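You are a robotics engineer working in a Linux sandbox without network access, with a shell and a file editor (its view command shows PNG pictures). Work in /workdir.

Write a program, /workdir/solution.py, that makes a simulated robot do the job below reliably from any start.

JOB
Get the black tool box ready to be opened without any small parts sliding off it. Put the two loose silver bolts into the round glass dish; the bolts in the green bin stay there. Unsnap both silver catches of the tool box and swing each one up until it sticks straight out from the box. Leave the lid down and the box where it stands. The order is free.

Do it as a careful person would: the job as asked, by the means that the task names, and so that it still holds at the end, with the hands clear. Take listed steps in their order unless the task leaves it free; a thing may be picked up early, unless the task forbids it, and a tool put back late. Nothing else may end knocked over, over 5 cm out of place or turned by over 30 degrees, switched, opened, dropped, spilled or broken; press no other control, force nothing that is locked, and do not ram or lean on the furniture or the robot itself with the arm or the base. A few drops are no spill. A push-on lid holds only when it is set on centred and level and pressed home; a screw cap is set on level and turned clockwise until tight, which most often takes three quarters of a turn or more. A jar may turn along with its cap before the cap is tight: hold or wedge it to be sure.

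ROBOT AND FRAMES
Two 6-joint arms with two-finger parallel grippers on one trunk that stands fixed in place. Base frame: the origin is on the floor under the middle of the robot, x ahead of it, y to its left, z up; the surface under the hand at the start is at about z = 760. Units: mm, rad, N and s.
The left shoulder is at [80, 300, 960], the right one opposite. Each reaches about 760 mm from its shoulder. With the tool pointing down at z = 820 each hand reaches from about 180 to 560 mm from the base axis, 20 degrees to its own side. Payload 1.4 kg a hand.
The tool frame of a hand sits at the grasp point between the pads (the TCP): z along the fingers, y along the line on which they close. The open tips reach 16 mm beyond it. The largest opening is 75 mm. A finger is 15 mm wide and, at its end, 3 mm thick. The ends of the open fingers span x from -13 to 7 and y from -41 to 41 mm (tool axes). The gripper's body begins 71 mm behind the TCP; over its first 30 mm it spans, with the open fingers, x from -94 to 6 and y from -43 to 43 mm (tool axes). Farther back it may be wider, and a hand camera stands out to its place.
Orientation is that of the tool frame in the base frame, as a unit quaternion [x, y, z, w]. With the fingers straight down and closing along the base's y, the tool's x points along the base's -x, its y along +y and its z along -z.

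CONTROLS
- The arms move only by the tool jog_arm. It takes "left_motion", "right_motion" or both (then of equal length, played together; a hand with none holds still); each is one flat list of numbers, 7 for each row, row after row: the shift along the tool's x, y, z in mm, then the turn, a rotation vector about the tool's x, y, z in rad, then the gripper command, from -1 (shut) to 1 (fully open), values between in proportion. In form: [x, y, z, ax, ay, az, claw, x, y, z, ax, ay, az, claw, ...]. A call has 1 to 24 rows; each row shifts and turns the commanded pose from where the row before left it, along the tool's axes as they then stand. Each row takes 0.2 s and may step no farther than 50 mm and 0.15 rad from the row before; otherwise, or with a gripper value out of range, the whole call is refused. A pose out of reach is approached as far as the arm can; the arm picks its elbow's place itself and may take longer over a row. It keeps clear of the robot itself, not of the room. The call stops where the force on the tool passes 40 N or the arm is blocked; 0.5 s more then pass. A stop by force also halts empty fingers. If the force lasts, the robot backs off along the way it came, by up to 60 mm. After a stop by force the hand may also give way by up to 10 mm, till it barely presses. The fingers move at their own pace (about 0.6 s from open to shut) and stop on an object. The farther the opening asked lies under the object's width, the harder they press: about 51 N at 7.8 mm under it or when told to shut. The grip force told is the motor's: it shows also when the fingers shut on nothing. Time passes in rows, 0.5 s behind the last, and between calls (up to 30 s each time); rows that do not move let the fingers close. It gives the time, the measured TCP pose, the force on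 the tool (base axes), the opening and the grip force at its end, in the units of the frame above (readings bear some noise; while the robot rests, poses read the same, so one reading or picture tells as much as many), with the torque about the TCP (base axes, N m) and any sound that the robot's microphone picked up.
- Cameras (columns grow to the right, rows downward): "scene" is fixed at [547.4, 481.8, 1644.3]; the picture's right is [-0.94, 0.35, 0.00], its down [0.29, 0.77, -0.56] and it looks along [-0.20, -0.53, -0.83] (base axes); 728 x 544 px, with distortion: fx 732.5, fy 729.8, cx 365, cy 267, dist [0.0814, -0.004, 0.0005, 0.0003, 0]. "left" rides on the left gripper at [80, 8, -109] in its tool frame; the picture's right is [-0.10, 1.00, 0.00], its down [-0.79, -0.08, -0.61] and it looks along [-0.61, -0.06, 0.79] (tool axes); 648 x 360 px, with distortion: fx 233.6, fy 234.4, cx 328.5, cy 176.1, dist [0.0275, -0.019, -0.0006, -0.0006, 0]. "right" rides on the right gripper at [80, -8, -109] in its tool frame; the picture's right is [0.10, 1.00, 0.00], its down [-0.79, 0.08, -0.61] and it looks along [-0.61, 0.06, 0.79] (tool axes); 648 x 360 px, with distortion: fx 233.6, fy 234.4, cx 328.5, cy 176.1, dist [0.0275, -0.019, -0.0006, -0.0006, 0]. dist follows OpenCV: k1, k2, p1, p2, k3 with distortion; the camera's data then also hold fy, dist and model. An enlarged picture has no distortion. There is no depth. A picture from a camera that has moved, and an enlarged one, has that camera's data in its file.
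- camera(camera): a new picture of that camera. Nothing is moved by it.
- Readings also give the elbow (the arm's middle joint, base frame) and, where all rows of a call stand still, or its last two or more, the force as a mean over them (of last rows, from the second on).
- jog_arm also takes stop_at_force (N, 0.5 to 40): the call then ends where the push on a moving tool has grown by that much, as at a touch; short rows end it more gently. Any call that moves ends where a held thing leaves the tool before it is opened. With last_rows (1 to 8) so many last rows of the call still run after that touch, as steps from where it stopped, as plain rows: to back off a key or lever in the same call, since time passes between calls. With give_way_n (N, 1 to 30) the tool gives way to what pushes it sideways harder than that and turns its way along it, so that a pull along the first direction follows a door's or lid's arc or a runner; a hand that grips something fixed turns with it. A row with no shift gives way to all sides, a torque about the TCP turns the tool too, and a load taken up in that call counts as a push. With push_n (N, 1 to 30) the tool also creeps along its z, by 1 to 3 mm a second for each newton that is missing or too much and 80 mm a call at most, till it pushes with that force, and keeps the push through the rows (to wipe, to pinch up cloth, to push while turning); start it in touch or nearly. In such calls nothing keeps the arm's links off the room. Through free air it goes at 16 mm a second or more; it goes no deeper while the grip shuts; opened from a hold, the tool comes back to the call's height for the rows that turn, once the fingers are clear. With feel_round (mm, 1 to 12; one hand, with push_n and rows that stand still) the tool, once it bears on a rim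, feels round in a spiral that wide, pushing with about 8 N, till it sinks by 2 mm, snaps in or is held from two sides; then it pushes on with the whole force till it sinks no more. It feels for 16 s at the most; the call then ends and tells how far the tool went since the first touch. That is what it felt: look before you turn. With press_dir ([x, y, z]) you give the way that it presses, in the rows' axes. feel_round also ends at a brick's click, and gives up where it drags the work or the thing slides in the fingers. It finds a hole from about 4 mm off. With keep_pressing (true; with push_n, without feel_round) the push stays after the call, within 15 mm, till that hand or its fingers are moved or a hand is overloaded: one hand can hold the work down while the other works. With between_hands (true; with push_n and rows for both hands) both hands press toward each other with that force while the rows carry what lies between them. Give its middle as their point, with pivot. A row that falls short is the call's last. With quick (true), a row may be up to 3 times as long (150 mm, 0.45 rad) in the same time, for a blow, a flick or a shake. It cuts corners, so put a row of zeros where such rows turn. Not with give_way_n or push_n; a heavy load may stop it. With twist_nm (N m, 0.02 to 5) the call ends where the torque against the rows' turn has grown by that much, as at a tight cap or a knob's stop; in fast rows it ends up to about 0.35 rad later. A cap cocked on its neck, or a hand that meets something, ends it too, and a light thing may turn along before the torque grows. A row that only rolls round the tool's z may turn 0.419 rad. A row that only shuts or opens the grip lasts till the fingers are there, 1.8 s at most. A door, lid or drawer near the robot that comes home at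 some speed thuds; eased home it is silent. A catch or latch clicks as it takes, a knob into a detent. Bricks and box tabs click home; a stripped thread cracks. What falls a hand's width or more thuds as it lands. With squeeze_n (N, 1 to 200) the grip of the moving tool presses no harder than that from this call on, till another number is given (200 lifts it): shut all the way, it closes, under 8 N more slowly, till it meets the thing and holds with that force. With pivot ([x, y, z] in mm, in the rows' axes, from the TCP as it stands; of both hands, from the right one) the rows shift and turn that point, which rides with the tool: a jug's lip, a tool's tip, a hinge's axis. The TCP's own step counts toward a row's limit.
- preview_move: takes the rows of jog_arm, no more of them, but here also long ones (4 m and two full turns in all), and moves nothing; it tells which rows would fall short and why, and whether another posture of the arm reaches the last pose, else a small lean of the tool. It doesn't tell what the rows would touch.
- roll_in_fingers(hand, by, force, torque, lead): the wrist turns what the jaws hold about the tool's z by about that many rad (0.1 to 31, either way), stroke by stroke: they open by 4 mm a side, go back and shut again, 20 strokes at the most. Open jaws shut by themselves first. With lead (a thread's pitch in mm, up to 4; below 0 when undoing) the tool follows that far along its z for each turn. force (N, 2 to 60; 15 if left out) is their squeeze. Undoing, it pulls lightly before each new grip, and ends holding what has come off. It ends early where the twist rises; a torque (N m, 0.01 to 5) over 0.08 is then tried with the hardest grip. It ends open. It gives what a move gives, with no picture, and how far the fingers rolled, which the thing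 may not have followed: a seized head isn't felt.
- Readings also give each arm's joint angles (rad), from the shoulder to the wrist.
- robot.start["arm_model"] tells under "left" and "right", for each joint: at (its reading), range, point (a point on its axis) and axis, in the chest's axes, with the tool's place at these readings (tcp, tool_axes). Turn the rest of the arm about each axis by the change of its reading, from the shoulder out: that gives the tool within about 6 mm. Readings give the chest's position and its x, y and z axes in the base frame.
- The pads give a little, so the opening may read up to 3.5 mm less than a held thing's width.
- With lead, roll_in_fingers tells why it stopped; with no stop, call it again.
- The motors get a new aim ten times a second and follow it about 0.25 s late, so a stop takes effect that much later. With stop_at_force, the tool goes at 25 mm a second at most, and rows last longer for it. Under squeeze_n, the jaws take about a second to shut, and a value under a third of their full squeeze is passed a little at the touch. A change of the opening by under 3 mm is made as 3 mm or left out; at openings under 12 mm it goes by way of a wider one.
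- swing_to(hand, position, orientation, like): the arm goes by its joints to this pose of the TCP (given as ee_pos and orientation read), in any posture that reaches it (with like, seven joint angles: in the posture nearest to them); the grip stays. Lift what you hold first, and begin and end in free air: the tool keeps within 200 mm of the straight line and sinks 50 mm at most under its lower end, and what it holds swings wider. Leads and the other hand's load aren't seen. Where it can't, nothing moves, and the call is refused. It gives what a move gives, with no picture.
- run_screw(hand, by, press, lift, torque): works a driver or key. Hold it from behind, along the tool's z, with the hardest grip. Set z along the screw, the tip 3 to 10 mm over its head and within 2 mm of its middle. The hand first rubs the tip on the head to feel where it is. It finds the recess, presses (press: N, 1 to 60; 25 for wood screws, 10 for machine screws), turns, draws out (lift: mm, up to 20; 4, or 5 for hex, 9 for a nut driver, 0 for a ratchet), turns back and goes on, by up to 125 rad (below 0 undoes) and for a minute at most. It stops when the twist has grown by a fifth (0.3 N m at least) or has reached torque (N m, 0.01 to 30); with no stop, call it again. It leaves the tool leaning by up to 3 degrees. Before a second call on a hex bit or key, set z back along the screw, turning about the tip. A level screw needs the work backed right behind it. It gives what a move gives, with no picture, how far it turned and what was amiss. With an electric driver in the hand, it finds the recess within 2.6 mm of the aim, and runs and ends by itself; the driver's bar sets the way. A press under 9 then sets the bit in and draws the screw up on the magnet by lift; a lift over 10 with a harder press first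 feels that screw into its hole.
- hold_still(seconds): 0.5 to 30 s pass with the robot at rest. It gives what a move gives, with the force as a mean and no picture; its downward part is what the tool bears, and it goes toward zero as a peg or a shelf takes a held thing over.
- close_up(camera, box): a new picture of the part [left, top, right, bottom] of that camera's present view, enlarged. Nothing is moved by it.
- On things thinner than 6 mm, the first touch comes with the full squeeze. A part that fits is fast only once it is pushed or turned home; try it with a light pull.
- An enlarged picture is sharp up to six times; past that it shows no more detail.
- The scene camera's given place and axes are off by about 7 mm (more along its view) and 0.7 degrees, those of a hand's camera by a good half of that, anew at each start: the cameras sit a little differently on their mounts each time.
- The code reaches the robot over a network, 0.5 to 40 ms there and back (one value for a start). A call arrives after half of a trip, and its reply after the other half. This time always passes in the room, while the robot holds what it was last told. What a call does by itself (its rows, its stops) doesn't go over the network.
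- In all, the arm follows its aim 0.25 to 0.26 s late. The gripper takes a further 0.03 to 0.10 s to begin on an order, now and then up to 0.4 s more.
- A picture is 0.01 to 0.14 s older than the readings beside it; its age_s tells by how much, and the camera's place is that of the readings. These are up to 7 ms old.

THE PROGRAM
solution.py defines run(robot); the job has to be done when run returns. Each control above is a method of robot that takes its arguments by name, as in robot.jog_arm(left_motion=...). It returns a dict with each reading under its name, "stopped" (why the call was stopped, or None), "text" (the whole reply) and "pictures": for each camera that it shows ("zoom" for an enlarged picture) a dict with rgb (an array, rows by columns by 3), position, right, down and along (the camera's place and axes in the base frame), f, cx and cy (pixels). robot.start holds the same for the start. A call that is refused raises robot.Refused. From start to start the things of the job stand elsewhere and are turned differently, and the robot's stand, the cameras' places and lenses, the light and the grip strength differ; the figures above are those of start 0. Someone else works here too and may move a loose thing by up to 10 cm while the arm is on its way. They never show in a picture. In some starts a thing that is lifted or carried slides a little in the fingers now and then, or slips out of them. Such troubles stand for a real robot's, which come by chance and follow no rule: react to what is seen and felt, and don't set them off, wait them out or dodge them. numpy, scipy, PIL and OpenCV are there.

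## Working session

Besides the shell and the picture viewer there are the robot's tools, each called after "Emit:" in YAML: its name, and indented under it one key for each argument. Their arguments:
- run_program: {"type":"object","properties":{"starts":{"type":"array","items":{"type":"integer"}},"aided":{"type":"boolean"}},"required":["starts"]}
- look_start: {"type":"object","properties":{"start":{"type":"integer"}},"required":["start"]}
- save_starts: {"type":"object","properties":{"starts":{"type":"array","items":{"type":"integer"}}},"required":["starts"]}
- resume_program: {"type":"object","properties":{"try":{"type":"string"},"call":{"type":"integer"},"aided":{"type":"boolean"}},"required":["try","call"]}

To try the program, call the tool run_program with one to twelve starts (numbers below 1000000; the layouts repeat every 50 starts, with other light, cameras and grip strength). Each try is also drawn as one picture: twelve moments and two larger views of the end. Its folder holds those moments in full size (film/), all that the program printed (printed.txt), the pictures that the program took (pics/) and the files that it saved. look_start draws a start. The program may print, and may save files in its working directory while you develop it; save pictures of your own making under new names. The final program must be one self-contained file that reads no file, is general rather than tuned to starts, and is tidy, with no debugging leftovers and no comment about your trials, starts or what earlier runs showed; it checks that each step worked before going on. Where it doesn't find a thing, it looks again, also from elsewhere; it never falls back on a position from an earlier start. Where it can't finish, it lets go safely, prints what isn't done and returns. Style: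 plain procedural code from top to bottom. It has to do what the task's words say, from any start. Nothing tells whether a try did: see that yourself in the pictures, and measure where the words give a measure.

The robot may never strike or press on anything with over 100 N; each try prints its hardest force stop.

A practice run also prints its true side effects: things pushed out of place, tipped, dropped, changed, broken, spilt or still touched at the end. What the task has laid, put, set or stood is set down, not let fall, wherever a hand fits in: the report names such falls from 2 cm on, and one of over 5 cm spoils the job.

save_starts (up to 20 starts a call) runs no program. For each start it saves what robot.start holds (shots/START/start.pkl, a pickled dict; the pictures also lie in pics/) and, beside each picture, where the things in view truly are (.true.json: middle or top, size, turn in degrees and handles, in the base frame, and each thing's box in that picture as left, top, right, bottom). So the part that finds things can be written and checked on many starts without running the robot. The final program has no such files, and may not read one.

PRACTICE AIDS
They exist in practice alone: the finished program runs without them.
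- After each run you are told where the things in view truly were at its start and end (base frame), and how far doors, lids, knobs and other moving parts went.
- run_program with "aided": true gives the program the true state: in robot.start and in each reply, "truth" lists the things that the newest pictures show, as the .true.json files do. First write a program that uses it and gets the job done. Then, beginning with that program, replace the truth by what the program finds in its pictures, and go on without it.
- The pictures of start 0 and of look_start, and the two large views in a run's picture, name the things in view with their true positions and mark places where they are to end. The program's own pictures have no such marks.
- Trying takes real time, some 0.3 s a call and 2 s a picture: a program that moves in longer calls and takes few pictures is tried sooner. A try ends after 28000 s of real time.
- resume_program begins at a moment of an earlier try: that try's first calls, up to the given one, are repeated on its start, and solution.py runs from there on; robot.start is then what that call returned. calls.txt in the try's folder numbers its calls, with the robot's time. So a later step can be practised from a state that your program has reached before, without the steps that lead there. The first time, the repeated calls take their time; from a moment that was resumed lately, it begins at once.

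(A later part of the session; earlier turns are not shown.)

```bash
cd /workdir/dev && cat reg.py mot.py
```

```text
# ---------------------------------------------------------------- cameras
# Each camera has a running estimate of 16 numbers: the box (x, y, z, yaw), the errors of
# the arm's six joint readings, and the shift and turn of the camera on its mount.
BOX_PART, JOINT_PART, MOUNT_SHIFT, MOUNT_TURN = slice(0, 4), slice(4, 10), slice(10, 13), slice(13, 16)


def camera_pose(view, x, in_tool=False):
    """Where a view was taken from, in the box's frame or the tool's, under estimates x."""
    pos = view["read_pos"] + x[..., MOUNT_SHIFT] @ view["read_axes"].T
    axes = view["read_axes"] @ from_rotvec(x[..., MOUNT_TURN])
    if "q" not in view:
        return into_box(x, pos, axes)
    tcp, tool = forward(view["arm"], view["q"])
    pos, axes = (pos - tcp) @ tool, tool.T @ axes
    if in_tool:
        return pos, axes
    tcp, tool = forward(view["arm"], view["q"] + x[..., JOINT_PART])
    return into_box(x, tcp + (tool @ pos[..., None])[..., 0], tool @ axes)


def into_box(x, pos, axes):
    back = turn(2, -x[..., 3])
    return (back @ (pos - x[..., :3])[..., None])[..., 0], back @ axes


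def project(view, points, pose=None):
    """Pixels of points (n by 3); what is outside the lens's field lands far outside the picture."""
    pos, axes = pose or view["pose"]
    c = (points - pos[..., None, :]) @ axes
    a, b = (c[..., i] / np.maximum(c[..., 2], 1e-3) for i in (0, 1))
    k1, k2, p1, p2, _ = view["dist"]
    r2 = np.minimum(a * a + b * b, 3.5)
    gain = 1 + r2 * (k1 + k2 * r2)
    a, b = np.clip(a, -4, 4), np.clip(b, -4, 4)
    return np.stack([a * gain + 2 * p1 * a * b + p2 * (r2 + 2 * a * a),
                     b * gain + 2 * p2 * a * b + p1 * (r2 + 2 * b * b)], axis=-1) * view["focal"] + view["centre"]


def sample(image, pixels):
    """Bilinear values at an array (rows by columns by 2) of pixels; zero outside."""
    return cv2.remap(image, pixels.astype(np.float32), None, cv2.INTER_LINEAR)


def make_view(picture):
    axes = np.column_stack([picture[k] for k in ("right", "down", "along")])
    return {"image": 16 * np.sqrt(picture["rgb"].astype(np.float32)),
            "clear": np.pad(np.ones(np.subtract(picture["rgb"].shape[:2], 6), np.float32), 3),
            "read_pos": np.array(picture["position"], float), "read_axes": Rotation.from_matrix(axes).as_matrix(),
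            "focal": np.array([picture["f"], picture.get("fy", picture["f"])]),
            "centre": np.array([picture["cx"], picture["cy"]]), "dist": picture.get("dist", np.zeros(5))}


def hide(view, points, pose=None, margin=2):
    """Mark the convex body with these corners as blocking the view."""
    outline = cv2.convexHull(np.round(project(view, points, pose)).astype(np.int32))
    cv2.fillConvexPoly(view["clear"], outline, 0.0)
    cv2.polylines(view["clear"], [outline], True, 0.0, 2 * margin + 1)


def corners(cuboid):
    return np.array([[x, y, z] for x in cuboid[:, 0] for y in cuboid[:, 1] for z in cuboid[:, 2]])


def edge_points(a, b, count):
    """Rows of point and direction along the edge from a to b."""
    t = (np.arange(count)[:, None] + 1.0) / (count + 1)
    return np.hstack([a + (b - a) * t, np.tile(unit(b - a), (count, 1))])


def cuboid_edges(cuboid, eye, count):
    """The edges of a standing cuboid that can be seen from eye."""
    rows, c = [], corners(cuboid)
    for i in range(8):
        for axis in range(3):
            if i & (4 >> axis):
                continue
            a, b = c[i], c[i | (4 >> axis)]
            sight = unit(eye - (a + b) / 2) * np.sign(a - cuboid.mean(0))
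            sight[axis] = -1
            if sight.max() > 0.06:
                rows.append(edge_points(a, b, count))
    return rows


def catch_point(side, angle, point):
    """A point of a catch, given from its hinge, when the catch is swung up by angle degrees."""
    return CATCH_HINGE + [0, CATCH_Y[side], 0] + point @ turn(1, np.radians(angle)).T


def catch_edges(side, angle):
    c = catch_point(side, angle, CATCH_PLATE)
    return [edge_points(c[i - 1], c[i], 6) for i in range(4)]


def box_edges(eye, shut_catches):
    rows = cuboid_edges(BOX, eye, 24)
    if eye[0] < BOX[0, 0] - 80:
        for side in shut_catches:
            rows += catch_edges(side, 0)
    return np.vstack(rows)


def finger_edges(opening):
    rows = []
    for side in (-1, 1):
        c = (FINGER_OUTLINE + [0, opening / 2, 0]) * [1, side, 1]
        rows += [edge_points(c[i], c[i + 1], count) for i, count in ((0, 15), (1, 15), (4, 20))]
    return np.vstack(rows)


def edge_distances(image):
    """For eight directions, each pixel's distance to the nearest straight edge with that normal."""
    smooth = cv2.GaussianBlur(image, (0, 0), 0.8)
    gx, gy = (cv2.Sobel(smooth, -1, i, 1 - i, scale=1 / 8) for i in (1, 0))
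    xx, xy, yy = (cv2.GaussianBlur((a * b).sum(2), (0, 0), 1.5) for a, b in ((gx, gx), (gx, gy), (gy, gy)))
    split = np.hypot(xx - yy, 2 * xy)
    strength = np.sqrt((xx + yy + split) / 2) - 2 * np.sqrt(np.abs(xx + yy - split) / 2)
    angle = np.arctan2(2 * xy, xx - yy) / 2
    crest = (strength > 2.5) & (strength > 0.8 * cv2.dilate(strength, np.ones((3, 3))))
    return np.array([cv2.distanceTransform(np.uint8(~crest | (np.abs(np.sin(angle - k * np.pi / 8)) > 0.27)),
                                           cv2.DIST_L2, 3) for k in range(8)])


def edge_pixels(view, edges, pose):
    pixels = project(view, edges[:, :3], pose)
    along = unit(project(view, edges[:, :3] + edges[:, 3:], pose) - pixels)
    return pixels, along, along @ [[0, 1], [-1, 0]]


def edge_slopes(view, edges, x, normals, in_tool):
    """How far each edge moves along its normal in the picture for a change of each number of x."""
    moved = project(view, edges[:, :3], camera_pose(view, x + np.vstack([np.zeros(16), 1e-4 * np.eye(16)]), in_tool))
    return ((moved[1:] - moved[0]) * normals).sum(2).T / 1e-4


def search_pose(view, edges, x, cov, in_tool):
    """Among many estimates that cov allows, the one that lays the most edges on the picture's."""
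    rng = np.random.default_rng(0)
    distances = edge_distances(view["image"])
    pixels, _, normals = edge_pixels(view, edges, camera_pose(view, x, in_tool))
    bins = np.round(np.arctan2(normals[:, 1], normals[:, 0]) * 8 / np.pi).astype(int) % 8
    near = np.abs(pixels - view["centre"]).max(1) < 500
    slopes = edge_slopes(view, edges[near], x, normals[near], in_tool)
    weight = np.linalg.inv(cov)
    cloud = x + rng.standard_normal((12000, 16)) @ np.linalg.cholesky(cov).T
    for blur, keep in ((8.0, 300), (5.0, 150), (3.0, 60), (2.0, 30), (1.5, 1)):
        pixels = project(view, edges[:, :3], camera_pose(view, cloud, in_tool))
        column, row = (np.clip(pixels[..., i] + 0.5, 0, view["clear"].shape[1 - i] - 1).astype(int) for i in (0, 1))
        fit = np.where(view["clear"][row, column] > 0, np.exp(-0.5 * (distances[bins, row, column] / blur) ** 2), 0.3)
        score = fit.mean(1) - 0.002 * (((cloud - x) @ weight) * (cloud - x)).sum(1)
        best = cloud[np.argsort(-score)[:keep]]
        spread = np.linalg.cholesky(np.linalg.inv(weight + 8 * slopes.T @ slopes / (len(slopes) * blur ** 2)))
        cloud = np.vstack([best, np.repeat(best, 3000 // keep, 0) + rng.standard_normal((3000, 16)) @ spread.T])
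    return best[0]


def match_edges(view, edges, pose, reach):
    """Offset along its normal from each edge to the strongest contrast within reach, and that contrast."""
    pixels, along, normals = edge_pixels(view, edges, pose)
    steps = np.arange(-reach - 1, reach + 1.01, 0.5)
    line = pixels[:, None] + steps[:, None] * normals[:, None]
    profile = sum(sample(view["image"], line + k * along[:, None]) for k in range(-2, 3)) / 5
    contrast = np.linalg.norm(profile[:, 2:] - profile[:, :-2], axis=2)
    rows, k = np.arange(len(edges)), contrast[:, 1:-1].argmax(1) + 1
    before, peak, after = contrast[rows, k - 1], contrast[rows, k], contrast[rows, k + 1]
    offset = steps[k + 1] + np.clip(0.25 * (before - after) / np.minimum(before - 2 * peak + after, -1e-6), -0.5, 0.5)
    # The square root that lifts the dark tones also shifts an edge toward its dark side.
    offset += 0.35 * np.sign((profile[rows, k + 2] - profile[rows, k]).sum(1))
    return offset, normals, np.where(sample(view["clear"], line).min(1) > 0.99, peak, np.nan)


def register(view, estimate, edges, in_tool=False):
    """Update a camera's estimate so that the edges lie on the picture's; False if they do not fit."""
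    prior, weight = estimate["x"], np.linalg.inv(estimate["cov"])
    view["fit"] = 0, 0, 0
    if np.sum(np.abs(project(view, edges[:, :3], camera_pose(view, prior, in_tool)) - view["centre"]).max(1) < 400) < 25:
        return False
    x = search_pose(view, edges[::2], prior, estimate["cov"], in_tool)
    for reach in (4, 3, 2, 2, 2, 2):
        pose = camera_pose(view, x, in_tool)
        offset, normals, contrast = match_edges(view, edges, pose, reach)
        sigma = np.maximum(1.5, 1.5 * view["focal"][0] / np.linalg.norm(edges[:, :3] - pose[0], axis=1))
        trust = np.clip((np.nan_to_num(contrast) - 5) / 15, 0, 1) / (1 + (3 * offset / reach) ** 2) / sigma ** 2
        slopes = edge_slopes(view, edges, x, normals, in_tool)
        gained = weight + slopes.T @ (trust[:, None] * slopes)
        x = x + np.linalg.solve(gained, slopes.T @ (trust * offset) - weight @ (x - prior))
    fitting = np.sum((contrast > 8) & (np.abs(offset) < 1))
    view["fit"] = fitting, np.isfinite(contrast).sum(), (x - prior) @ weight @ (x - prior)
    if fitting < max(25, 0.3 * np.isfinite(contrast).sum()):
        return False
    estimate.update(x=x, cov=np.linalg.inv(gained))
    return True


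# ---------------------------------------------------------------- room for the hand
def finger_points():
    """Points over the surface of the +y finger, with the pad's face at y = 0."""
    rows = []
    for z in (15.5, 10, 3, -5, -13, -22, -32, -44, -57, -71, -90):
        far = np.interp(z, (-62, -30, 15.5), (-92, -40, -6))
        thick = np.interp(z, (-71, -15, 15.5), (28, 6.5, 3))
        rows += [(x, y, z) for x in np.linspace(far, 7, int((7 - far) / 11) + 2) for y in (0, thick)]
    return np.array(rows)


FINGER = finger_points()


def hand_spheres(arm, opening):
    """Centres (tool frame) and radii of spheres that cover the fingers, the wrist, the camera and the load."""
    finger = FINGER + np.multiply.outer(opening, [[0, 0.5, 0]])
    body = [(x, y, -86, 15) for x in (-79, -56, -32, -9) for y in (-28, 0, 28)]
    body += [(-44, 0, z, 34) for z in (-115, -145)] + [(-44, 0, -175, 45), (-44, 0, -225, 50)]
    body += [(x, arm["lens"][1], -112, 9) for x in (10, 25, 40, 55)] + [(*arm["lens"], 16)]
    body = np.array(body + arm["load"], float)
    centres = [finger, finger * [1, -1, 1], np.broadcast_to(body[:, :3], np.shape(opening) + (len(body), 3))]
    return np.concatenate(centres, axis=-2), np.r_[np.zeros(2 * len(FINGER)), body[:, 3]]


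def cuboid_distance(points, cuboid):
    d = np.maximum(cuboid[0] - points, points - cuboid[1])
    return np.linalg.norm(np.maximum(d, 0), axis=-1) + np.minimum(d.max(-1), 0)


def bolt_axis(bolt):
    return np.array([np.cos(bolt["yaw"]), np.sin(bolt["yaw"]), 0.0])


def bolt_distance(points, bolt):
    """Distance to a bolt, whose axis points from its head to its tail."""
    d = points - bolt["pos"]
    along = d @ bolt_axis(bolt)
    across = np.sqrt(np.maximum((d * d).sum(-1) - along ** 2, 0))
    shank = np.hypot(np.maximum(np.abs(along) - BOLT_LENGTH / 2, 0), across) - SHANK_RADIUS
    head = np.hypot(np.maximum(np.abs(along + 25.5) - 3.5, 0), np.maximum(across - HEAD_RADIUS, 0))
    return np.minimum(shank, head)


def dish_distance(points, centre):
    ring = np.abs(np.linalg.norm(points[..., :2] - centre[:2], axis=-1) - DISH_RADIUS + 1.5) - 1.5
    return np.hypot(np.maximum(ring, 0), np.maximum(points[..., 2] - DISH_HEIGHT, 0))


def catch_cuboid(job, side):
    plate = catch_point(side, job["catches"][side], np.vstack([CATCH_PLATE, CATCH_PLATE + [10, 0, 0]]))
    return np.array([plate.min(0), plate.max(0)])


def place_points(pos, axes, points):
    return pos[..., None, :] + points @ np.swapaxes(axes, -1, -2)


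def things_distance(job, points, skip=()):
    """Distance to the handle, the catches, the dish and the bolts, less what is named in skip."""
    gaps = [cuboid_distance(points, part) for part in HANDLE]
    gaps += [cuboid_distance(points, catch_cuboid(job, side)) for side in HANDS if side not in skip]
    gaps += [bolt_distance(points, bolt) for bolt in job["bolts"] + job["laid"] if not any(bolt is s for s in skip)]
    if job["dish"] is not None:
        gaps.append(dish_distance(points, job["dish"]))
    return np.min(gaps, axis=0)


def clearance(job, arm, pos, axes, opening, skip=(), tips_down=False):
    """The gap between the hand, with what it holds, and everything known, for poses in the box's frame."""
    centres, radii = hand_spheres(arm, opening)
    points = place_points(pos, axes, centres)
    ground = np.minimum(cuboid_distance(points, BOX), points[..., 2])
    if tips_down:
        ground = np.where(centres[..., 2] > -35, np.inf, ground)
    return (np.minimum(ground, things_distance(job, points, skip)) - radii).min(-1)


# ---------------------------------------------------------------- moving
class Stuck(Exception):
    """A step cannot be done."""


def joints(job, arm):
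    """The joint readings, with the left arm's mirrored ones counted like the right arm's."""
    q = np.array(job["reading"][arm["name"] + "_joint angles"])[JOINTS]
    return q if arm["name"] == "right" else q * [-1, 1, 1, 1, -1, -1] + [0, 0, 0, 0, np.pi, 0]


def opening_of(job, arm):
    return job["reading"][arm["name"] + "_opening"]


def pose_at(arm, q):
    """The true pose of the tool in the box's frame at these joint readings."""
    return into_box(arm["x"], *forward(arm, q + arm["x"][JOINT_PART]))


def hand_pose(job, arm):
    return pose_at(arm, joints(job, arm))


def solve(arm, pos, axes, spare=3.0):
    """Joint readings that bring the tool to poses in the box's frame, and which of them can be reached."""
    yaw = turn(2, arm["x"][3])
    true, stretch = inverse(arm, pos @ yaw.T + arm["x"][:3], yaw @ axes)
    q = true - arm["x"][JOINT_PART]
    low, high = arm["limits"][:, 0] + 0.03, arm["limits"][:, 1] - 0.03
    return q, (stretch > spare) & np.all((np.minimum(q, true) > low) & (np.maximum(q, true) < high), axis=-1)


def blend(arm, waypoints, mm, rad):
    """Joint readings along straight joint moves through the waypoints, the first one left out."""
    steps = []
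    for a, b in zip(waypoints[:-1], waypoints[1:]):
        pos, axes = forward(arm, np.linspace(a, b, 9))
        spin = np.linalg.norm(to_rotvec(np.swapaxes(axes[:-1], 1, 2) @ axes[1:]), axis=1)
        count = 1 + int(8 * max(np.linalg.norm(np.diff(pos, axis=0), axis=1).max() / mm, spin.max() / rad))
        steps.append(np.linspace(a, b, count + 1)[1:])
    return np.vstack(steps)


def play(job, arm, path, openings=None, **options):
    """Jog through a path of joint readings; False if a call was stopped or fell short."""
    name = arm["name"]
    pos, axes = forward(arm, np.vstack([arm["aim"], path]))
    back = np.swapaxes(axes[:-1], -1, -2)
    openings = np.broadcast_to(arm["opening"] if openings is None else openings, len(path))
    rows = np.column_stack([(back @ np.diff(pos, axis=0)[..., None])[..., 0], to_rotvec(back @ axes[1:]),
                            np.clip(openings / 37.5 - 1, -1, 1)])
    arm["opening"] = openings[-1]
    for first in range(0, len(rows), 24):
        reading = job["robot"].jog_arm(**{name + "_motion": rows[first:first + 24].ravel().tolist()}, **options)
        job["reading"] = reading
        if reading["stopped"] or any("out of reach" in key for key in reading):
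            arm.update(aim=joints(job, arm), lead=np.zeros(6))
            return False
    arm["aim"] = path[-1]
    return True


def set_opening(job, arm, opening, **options):
    play(job, arm, arm["aim"][None], opening, **options)


def trim(job, arm, pos, axes, height_weight=1.0):
    """In free air, lead the command by what the tool still lacks of a place, mostly with the light wrist joints."""
    weights, ease = np.array([1, 1, height_weight]), np.array([0.002, 0.0015, 0.003, 0.01, 0.01, 0])
    for _ in range(5):
        here = pose_at(arm, joints(job, arm) + np.vstack([np.zeros(6), np.diag(ease)]))[0] * weights
        error, slopes = pos * weights - here[0], here[1:] - here[0]
        if np.linalg.norm(error) < 1.2:
            break
        step = ease * (slopes @ np.linalg.solve(slopes.T @ slopes + 0.3 * np.eye(3), error))
        if not play(job, arm, (arm["aim"] + np.clip(step, -0.04, 0.04))[None]):
            return
    arm["lead"] = arm["aim"] - solve(arm, pos, axes)[0]


def glide(job, arm, pos, axes, mm=15.0, openings=None, **options):
    """Go along a straight line to a pose, with the opening changing evenly between two values if given."""
    pos0, axes0 = pose_at(arm, arm["aim"] - arm["lead"])
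    spin = to_rotvec(axes0.T @ axes)
    count = 1 + int(max(np.linalg.norm(pos - pos0) / mm, np.linalg.norm(spin) * max(200 / mm, 10),
                        0 if openings is None else np.ptp(openings) / 4))
    t = np.arange(1, count + 1)[:, None] / count
    path, reached = solve(arm, pos0 + (pos - pos0) * t, axes0 @ from_rotvec(spin * t), spare=0.3)
    if openings is not None:
        openings = np.interp(t[:, 0], (0, 1), openings)
    return reached.all() and play(job, arm, path + arm["lead"], openings, **options)


def travel(job, arm, pos, axes, opening=None):
    """Move to a pose by the shortest way found that keeps clear of things."""
    goal, reached = solve(arm, pos, axes, spare=1.0)
    if not reached:
        return False
    rng = np.random.default_rng(1)
    start, width = joints(job, arm), max(opening_of(job, arm), opening or 0)
    start_gap, goal_gap = clearance(job, arm, *pose_at(arm, np.array([start, goal])), width)
    routes = [[start, goal]]
    for k in range(600):
        shares = [rng.uniform(0.1, 0.9)] if k < 250 else [rng.uniform(0, 0.3), rng.uniform(0.7, 1)]
        pos, axes = pose_at(arm, start + np.outer(shares, goal - start))
        away = rng.uniform([-150, -120, -20], [10, 60, 150], (len(shares), 3)) * rng.uniform(0.2, 1.3)
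        via, reached = solve(arm, pos + away, axes @ from_rotvec(rng.normal(0, 0.15, (len(shares), 3))))
        if reached.all():
            routes.append([start, *via, goal])
    routes.sort(key=lambda route: np.linalg.norm(np.diff(route, axis=0) * [4, 4, 3, 2, 1.5, 0.5], axis=1).sum())
    for margin in (22.0, 10.0):
        for route in routes:
            pos, axes = pose_at(arm, blend(arm, route, 15, 0.08))
            needed = np.minimum(start_gap + 0.15 * np.linalg.norm(pos - pose_at(arm, start)[0], axis=1),
                                goal_gap + 0.15 * np.linalg.norm(pos - pos[-1], axis=1))
            if np.all(clearance(job, arm, pos, axes, width) > np.minimum(margin, needed - 1.5)):
                arm["lead"] = np.zeros(6)
                return play(job, arm, blend(arm, [arm["aim"]] + route[1:], 40, 0.135), opening)
    raise Stuck("no clear way for the %s hand" % arm["name"])
```

```bash
cd /workdir/dev && cat see.py find.py
```

```text
# ---------------------------------------------------------------- looking
def start_job(robot):
    """Find the box in the scene picture and each hand camera's place from the fingers that it sees."""
    start = robot.start
    job = {"robot": robot, "reading": start, "bolts": [], "laid": [], "dish": None, "misses": [],
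           "catches": {side: 0.0 for side in HANDS}}
    job["scene"] = {"x": np.r_[620, 0, TABLE_Z, np.zeros(13)],
                    "cov": np.diag(np.r_[80, 130, 2, 0.15, [1e-4] * 6, 5, 5, 8, [0.009] * 3] ** 2)}
    view = make_view(start["pictures"]["scene"])
    found = register(view, job["scene"], box_edges(camera_pose(view, job["scene"]["x"])[0], HANDS))
    job["scene_view"] = dict(view, pose=camera_pose(view, job["scene"]["x"]))
    box_spread = [12, 12, 2, 0.012] if found else [80, 130, 2, 0.15]
    for name in HANDS:
        model = start["arm_model"][name]
        arm = {"name": name, "opening": 75.0, "lead": np.zeros(6), "load": [], "calibrated": False, "limits": np.array(model["range"])[JOINTS],
               "root": np.add(start["chest position"], np.multiply(model["point"][0], [1, 1, 0])),
               "x": np.r_[job["scene"]["x"][BOX_PART], np.zeros(12)],
               "cov": np.diag(np.r_[box_spread, [0.015] * 3, [0.05] * 3, 3.5, 3.5, 5.5, [0.005] * 3] ** 2)}
        arm["aim"] = joints(job, arm)
        view = make_view(start["pictures"][name])
        view.update(arm=arm, q=arm["aim"])
        register(view, arm, finger_edges(opening_of(job, arm)), in_tool=True)
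        arm["lens"] = camera_pose(view, np.zeros(16), in_tool=True)[0]
        job[name] = arm
    return job


def hand_view(job, arm, picture):
    """A hand camera's picture, with the gripper marked as blocking the view."""
    view = make_view(picture)
    view.update(arm=arm, q=joints(job, arm))
    pose, half = camera_pose(view, arm["x"], in_tool=True), opening_of(job, arm) / 2
    for side in (-1, 1):
        for part in ([(9, 0, 16), (9, 3, 16), (-9, 0, 16), (9, 21, -50), (9, 0, -50), (-60, 0, -50)],
                     [(9, 21, -50), (9, 0, -50), (-60, 0, -50), (9, 34, -71), (9, 0, -90), (-94, 0, -62)]):
            hide(view, (np.array(part) + [0, half, 0]) * [1, side, 1], pose, 3)
    hide(view, corners(np.array([[-94, -70, -95], [12, 70, -68]])), pose, 3)
    return view



def look(job, arm):
    """A new picture from a hand's camera; the box's edges in it refine where the hand is."""
    job["reading"] = job["robot"].hold_still(seconds=0.5)
    view = hand_view(job, arm, job["robot"].camera(camera=arm["name"])["pictures"][arm["name"]])
    arm["cov"] = arm["cov"] + np.diag(np.r_[0.3, 0.3, 0, 0, [0.0015] * 6, np.zeros(6)] ** 2)
    view["placed"] = register(view, arm, box_edges(camera_pose(view, arm["x"])[0], shut_catches(job)))
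    view["pose"] = camera_pose(view, arm["x"])
    return view


def enlarge(job, camera, view, points):
    """An enlarged picture of the part of a view that shows these points."""
    pixels, size = project(view, points), np.array(view["clear"].shape[::-1])
    low = np.clip(pixels.min(0) - 12, 0, size - 60)
    high = np.clip(pixels.max(0) + 12, low + 60, size)
    return job["robot"].close_up(camera=camera, box=[int(v) for v in (*low, *high)])["pictures"]["zoom"]


def look_closer(job, arm, view, centre, size):
    zoom = hand_view(job, arm, enlarge(job, arm["name"], view, corners(centre + np.array([[-size, -size, 0], [size, size, 25]]))))
    return dict(zoom, pose=camera_pose(zoom, arm["x"]))


def look_at_lid(job):
    """The lid in an enlarged picture of the scene camera."""
    scene = job["scene"]
    view = make_view(enlarge(job, "scene", job["scene_view"], corners(BOX)[1::2]))
    scene["cov"] = scene["cov"] + np.diag(np.r_[3, 3, 0, 0.01, np.zeros(12)] ** 2)
    register(view, scene, box_edges(camera_pose(view, scene["x"])[0], shut_catches(job)))
    return dict(view, pose=camera_pose(view, scene["x"]))


def shut_catches(job):
    return [side for side in HANDS if job["catches"][side] < 4]


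# ---------------------------------------------------------------- finding bolts and the dish
def floor_plan(area, height, step):
    """A grid of points (rows along y, columns along x) over area = (x0, y0, x1, y1)."""
    x, y = np.meshgrid(np.arange(area[0], area[2] + 1.0, step), np.arange(area[1], area[3] + 1.0, step))
    return np.stack([x, y, np.full_like(x, height)], axis=-1)


def passes_through(eye, points, cuboid):
    """Which sight lines from eye to the points pass through the cuboid."""
    ray = points - eye
    ray = np.where(np.abs(ray) < 1e-6, 1e-6, ray)
    a, b = (cuboid[0] - eye) / ray, (cuboid[1] - eye) / ray
    return np.maximum(np.minimum(a, b).max(-1), 0) < np.minimum(np.maximum(a, b).min(-1), 1)


def surface_hits(view, height):
    """For each pixel, the point where its sight line meets the level surface at height."""
    rows, columns = view["clear"].shape
    flat = (np.dstack(np.meshgrid(np.arange(columns), np.arange(rows))) - view["centre"]) / view["focal"]
    r2 = (flat ** 2).sum(2, keepdims=True)
    flat = flat / (1 + r2 * (view["dist"][0] + view["dist"][1] * r2))
    eye, rays = view["pose"][0], np.dstack([flat, np.ones((rows, columns))]) @ view["pose"][1].T
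    return eye + rays * np.abs(eye[2] - height) / np.maximum(-rays[..., 2:], 1e-3)


def surface_masks(view, height):
    """The pixels that show the lid or the table, and those where nothing of the box or the hand is in front."""
    eye, hits = view["pose"][0], surface_hits(view, height)
    clear = view["clear"] > 0
    for part in HANDLE + [[-1.5], [1.5]] if height == LID_Z else [BOX + [[-14, -4, -4], [4, 4, 4]]]:
        clear &= ~passes_through(eye, hits, part)
    limits = BOX[1, :2] - 3 if height == LID_Z else 900
    return clear & np.all(np.abs(hits[..., :2]) < limits, axis=-1), np.float32(clear)


def pixels_of(view, points):
    """Pixels for an array of points with three axes."""
    return project(view, points.reshape(-1, 3)).reshape(*points.shape[:2], 2)


def scale_at(view, point):
    """Pixels for each mm at a point."""
    return view["focal"][0] / np.linalg.norm(point - view["pose"][0])


def disc(radius):
    return cv2.getStructuringElement(cv2.MORPH_ELLIPSE, (2 * max(1, int(round(radius))) + 1,) * 2)


def masked_blur(values, mask, sigma):
    weight = mask.astype(np.float32)
    return cv2.GaussianBlur(values * weight, (0, 0), sigma) / np.maximum(cv2.GaussianBlur(weight, (0, 0), sigma), 1e-3)


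def metal_evidence(view, mask, scale):
    """From -1 to 1, how much a pixel looks like a bolt: streaked or bright, where lid and shadows are smooth."""
    grey = cv2.GaussianBlur(view["image"].mean(2), (0, 0), 0.6)
    kernel = disc(2 * scale)
    streaks = cv2.morphologyEx(grey, cv2.MORPH_CLOSE, kernel) - cv2.morphologyEx(grey, cv2.MORPH_OPEN, kernel)
    level = max(6.0, 3 * np.median(streaks[mask]))
    filled = np.where(mask, grey, masked_blur(grey, mask, 12 * scale))
    ground = cv2.medianBlur(np.uint8(np.clip(filled, 0, 255)), 2 * min(int(22 * scale), 100) + 1)
    evidence = np.maximum(1.5 * np.log(streaks / level + 1e-3), -1) + np.clip((grey - ground) / 30 - 0.3, 0, 0.7)
    return (np.clip(evidence, -1, 1) * mask).astype(np.float32)


def bolt_turn(yaw):
    """The axes of a lying bolt, which rests on its head and on the end of its shank."""
    return turn(2, yaw) @ turn(1, 0.07)


def bolt_model(eye):
    """For an eye in the bolt's frame: its visible edges, and weighted points on and around its shank."""
    side = unit(np.cross([1, 0, 0], eye))
    rows = [edge_points(np.array([-22, 0, 0]) + r * side, np.array([30, 0, 0]) + r * side, 14) for r in (-5, 5)]
    angles = np.arange(7) * np.pi / 3
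    hexagon = HEAD_RADIUS * np.column_stack([0 * angles, np.cos(angles), np.sin(angles)])
    facing_eye = [(a + b) @ (eye - (a + b) / 2) > 0 for a, b in zip(hexagon[:-1], hexagon[1:])]
    for k in range(6):
        if facing_eye[k] or facing_eye[k - 1]:
            rows.append(edge_points(hexagon[k] + [-29, 0, 0], hexagon[k] + [-22, 0, 0], 2))
        for x, end_seen in ((-29, eye[0] < -29), (-22, eye[0] > -22)):
            if facing_eye[k] or end_seen:
                rows.append(edge_points(hexagon[k] + [x, 0, 0], hexagon[k + 1] + [x, 0, 0], 2))
        if facing_eye[k] or eye[0] > 29:
            rows.append(edge_points(0.55 * hexagon[k] + [29, 0, 0], 0.55 * hexagon[k + 1] + [29, 0, 0], 1))
    edges = np.vstack(rows)
    spots = [(x, r, 1.0) for x in range(-20, 29, 4) for r in (-2.5, 0, 2.5)]
    spots += [(x, r, -0.5) for x in range(-8, 29, 4) for r in (-9, 9)] + [(38, r, -1.0) for r in (-3, 0, 3)]
    spots += [(x, r, 1.0) for x in (-27, -23) for r in (-8, -5, 5, 8)] + [(-40, r, -1.0) for r in (-6, -3, 0, 3, 6)]
    spots = np.array([(x, *(r * side[1:]), weight) for x, r, weight in spots])
    edges = edges[~passes_through(eye, edges[:, :3], np.array([[-28.5, -7, -7], [-22.5, 7, 7]]))]
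    return edges, spots


def edge_fit(view, clear, pos, axes, edges, level):
    """From 0 to 1, how much contrast lies across a model's edges at each of many poses."""
    pixels = pixels_of(view, place_points(pos, axes, edges[:, :3]))
    along = unit(pixels_of(view, place_points(pos, axes, edges[:, :3] + edges[:, 3:])) - pixels)
    across = along @ [[0, 1], [-1, 0]]
    step, drift = (np.linalg.norm(sample(view["smooth"], pixels + d) - sample(view["smooth"], pixels - d), axis=-1)
                   for d in (across, along))
    contrast = np.maximum(step - drift, 0)
    seen = sample(clear, pixels) > 0.99
    return np.where(seen, contrast ** 2 / (contrast ** 2 + level ** 2), 0.3).mean(1)


def fit_bolt(view, clear, evidence, spot, yaw):
    """The bolt that best fits the picture near a spot, with its head at either end."""
    fits = []
    for heading in (yaw, yaw + np.pi):
        edges, spots = bolt_model((view["pose"][0] - spot) @ bolt_turn(heading))

        def pose_of(trials):
            return spot + trials[..., :2] @ turn(2, heading).T[:2], bolt_turn(heading + trials[..., 2])

        def cost_of(trials):
            pos, axes = pose_of(trials)
            pixels = pixels_of(view, place_points(pos, axes, spots[:, :3]))
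            cover = sample(evidence, pixels) @ spots[:, 3] / np.abs(spots[:, 3]).sum()
            return -edge_fit(view, clear, pos, axes, edges, 10) - 0.4 * cover

        best, cost = best_choice(cost_of, (-20, -6, -0.25), (20, 6, 0.25), 8000)
        fits.append({"pos": pose_of(best)[0], "yaw": heading + best[2], "score": -cost})
    best = max(fits, key=lambda bolt: bolt["score"])
    best["flip"] = abs(fits[0]["score"] - fits[1]["score"])
    return best


def match_bolts(view, clear, evidence, area, height, limit):
    """Up to limit bolts in an area, the likeliest first."""
    grid = floor_plan(area, height + BOLT_AXIS_Z, 1.0)
    plan = sample(evidence, pixels_of(view, grid))
    yaws, strokes, found = np.radians(np.arange(0, 180, 7.5)), [], []
    offsets = floor_plan((-27, -27, 27, 27), 0, 1.0)
    for yaw in yaws:
        stroke = np.all(np.abs(offsets @ turn(2, yaw))[..., :2] <= [26, 3.5], axis=-1)
        strokes.append(np.float32(stroke / stroke.sum()))
    while len(found) < limit:
        scores = np.array([cv2.filter2D(plan, -1, stroke, borderType=cv2.BORDER_CONSTANT) for stroke in strokes])
        k, row, column = np.unravel_index(scores.argmax(), scores.shape)
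        if scores.max() < 0.05:
            break
        bolt = fit_bolt(view, clear, evidence, grid[row, column], yaws[k])
        bolt["rough"] = scores.max()
        found.append(bolt)
        for taken in (bolt, {"pos": grid[row, column], "yaw": yaws[k]}):
            plan = np.where(bolt_distance(grid, taken) < 4, np.minimum(plan, 0), plan)
    found.sort(key=lambda bolt: -bolt["score"])
    return [bolt for k, bolt in enumerate(found) if all(bolt_distance(bolt["pos"], b) > 3 for b in found[:k])]


def find_bolts(view, area, height, limit):
    """The bolts that a view shows in an area of the lid, the table or the dish's floor."""
    surface, clear = surface_masks(view, height)
    if surface.sum() < 500:
        return []
    scale = scale_at(view, np.r_[np.add(area[:2], area[2:]) / 2, height])
    view["smooth"] = cv2.GaussianBlur(view["image"], (0, 0), max(0.6, 0.35 * scale))
    view["evidence"] = evidence = metal_evidence(view, surface, scale)
    return match_bolts(view, clear, evidence, area, height, limit)


def dish_outline(view, centres, margin):
    """Pixels around the outline of dishes at these centres, a margin outside of it."""
    angles = np.linspace(0, 2 * np.pi, 40, endpoint=False)
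    outward = np.column_stack([np.cos(angles), np.sin(angles), 0 * angles])
    wall_seen = (view["pose"][0] - centres) @ outward.T > DISH_RADIUS
    return pixels_of(view, centres[:, None] + (DISH_RADIUS + margin) * outward + DISH_HEIGHT * ~wall_seen[..., None] * UP)


def find_dish(view, area):
    """The centre of the dish's base and how sure it is: the glass is paler than the wood all around its outline."""
    image = cv2.GaussianBlur(view["image"], (0, 0), 0.7)
    pale, clear = np.minimum(image[..., 2] / (image[..., 0] + 1), 1), surface_masks(view, 0)[1]

    def fit(centres, margin, full):
        inside, outside = (dish_outline(view, centres, side * margin) for side in (-1, 1))
        seen = np.minimum(sample(clear, inside), sample(clear, outside)) > 0.99
        return (np.clip((sample(pale, inside) - sample(pale, outside)) / full, -1, 1) * seen).mean(1)

    centres = floor_plan(area, 0, 4.0).reshape(-1, 3)
    centre = centres[fit(centres, 6, 0.15).argmax()]
    centre = centre + best_choice(lambda shift: -fit(centre + shift, 1.5, 0.3), (-9, -9, -8), (9, 9, 8), 3000)[0]
    return centre, fit(centre[None], 3, 0.12)[0]


def find_catch_angle(view, side):
    """How many degrees a catch is swung up, and how well its outline fits there."""
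    hinge = catch_point(side, 0, np.zeros(3))
    edges = np.vstack(catch_edges(side, 0)) - np.r_[hinge, 0, 0, 0]
    view["smooth"] = cv2.GaussianBlur(view["image"], (0, 0), 0.7)

    def cost_of(trials):
        fit = edge_fit(view, view["clear"], hinge + trials[:, 1:], turn(1, np.radians(trials[:, 0])), edges, 25)
        return 0.003 * (trials[:, 1:] ** 2).sum(1) - fit

    best, cost = best_choice(cost_of, (0, -4, -4, -4), (105, 4, 4, 4), 12000)
    return best[0], -cost
```

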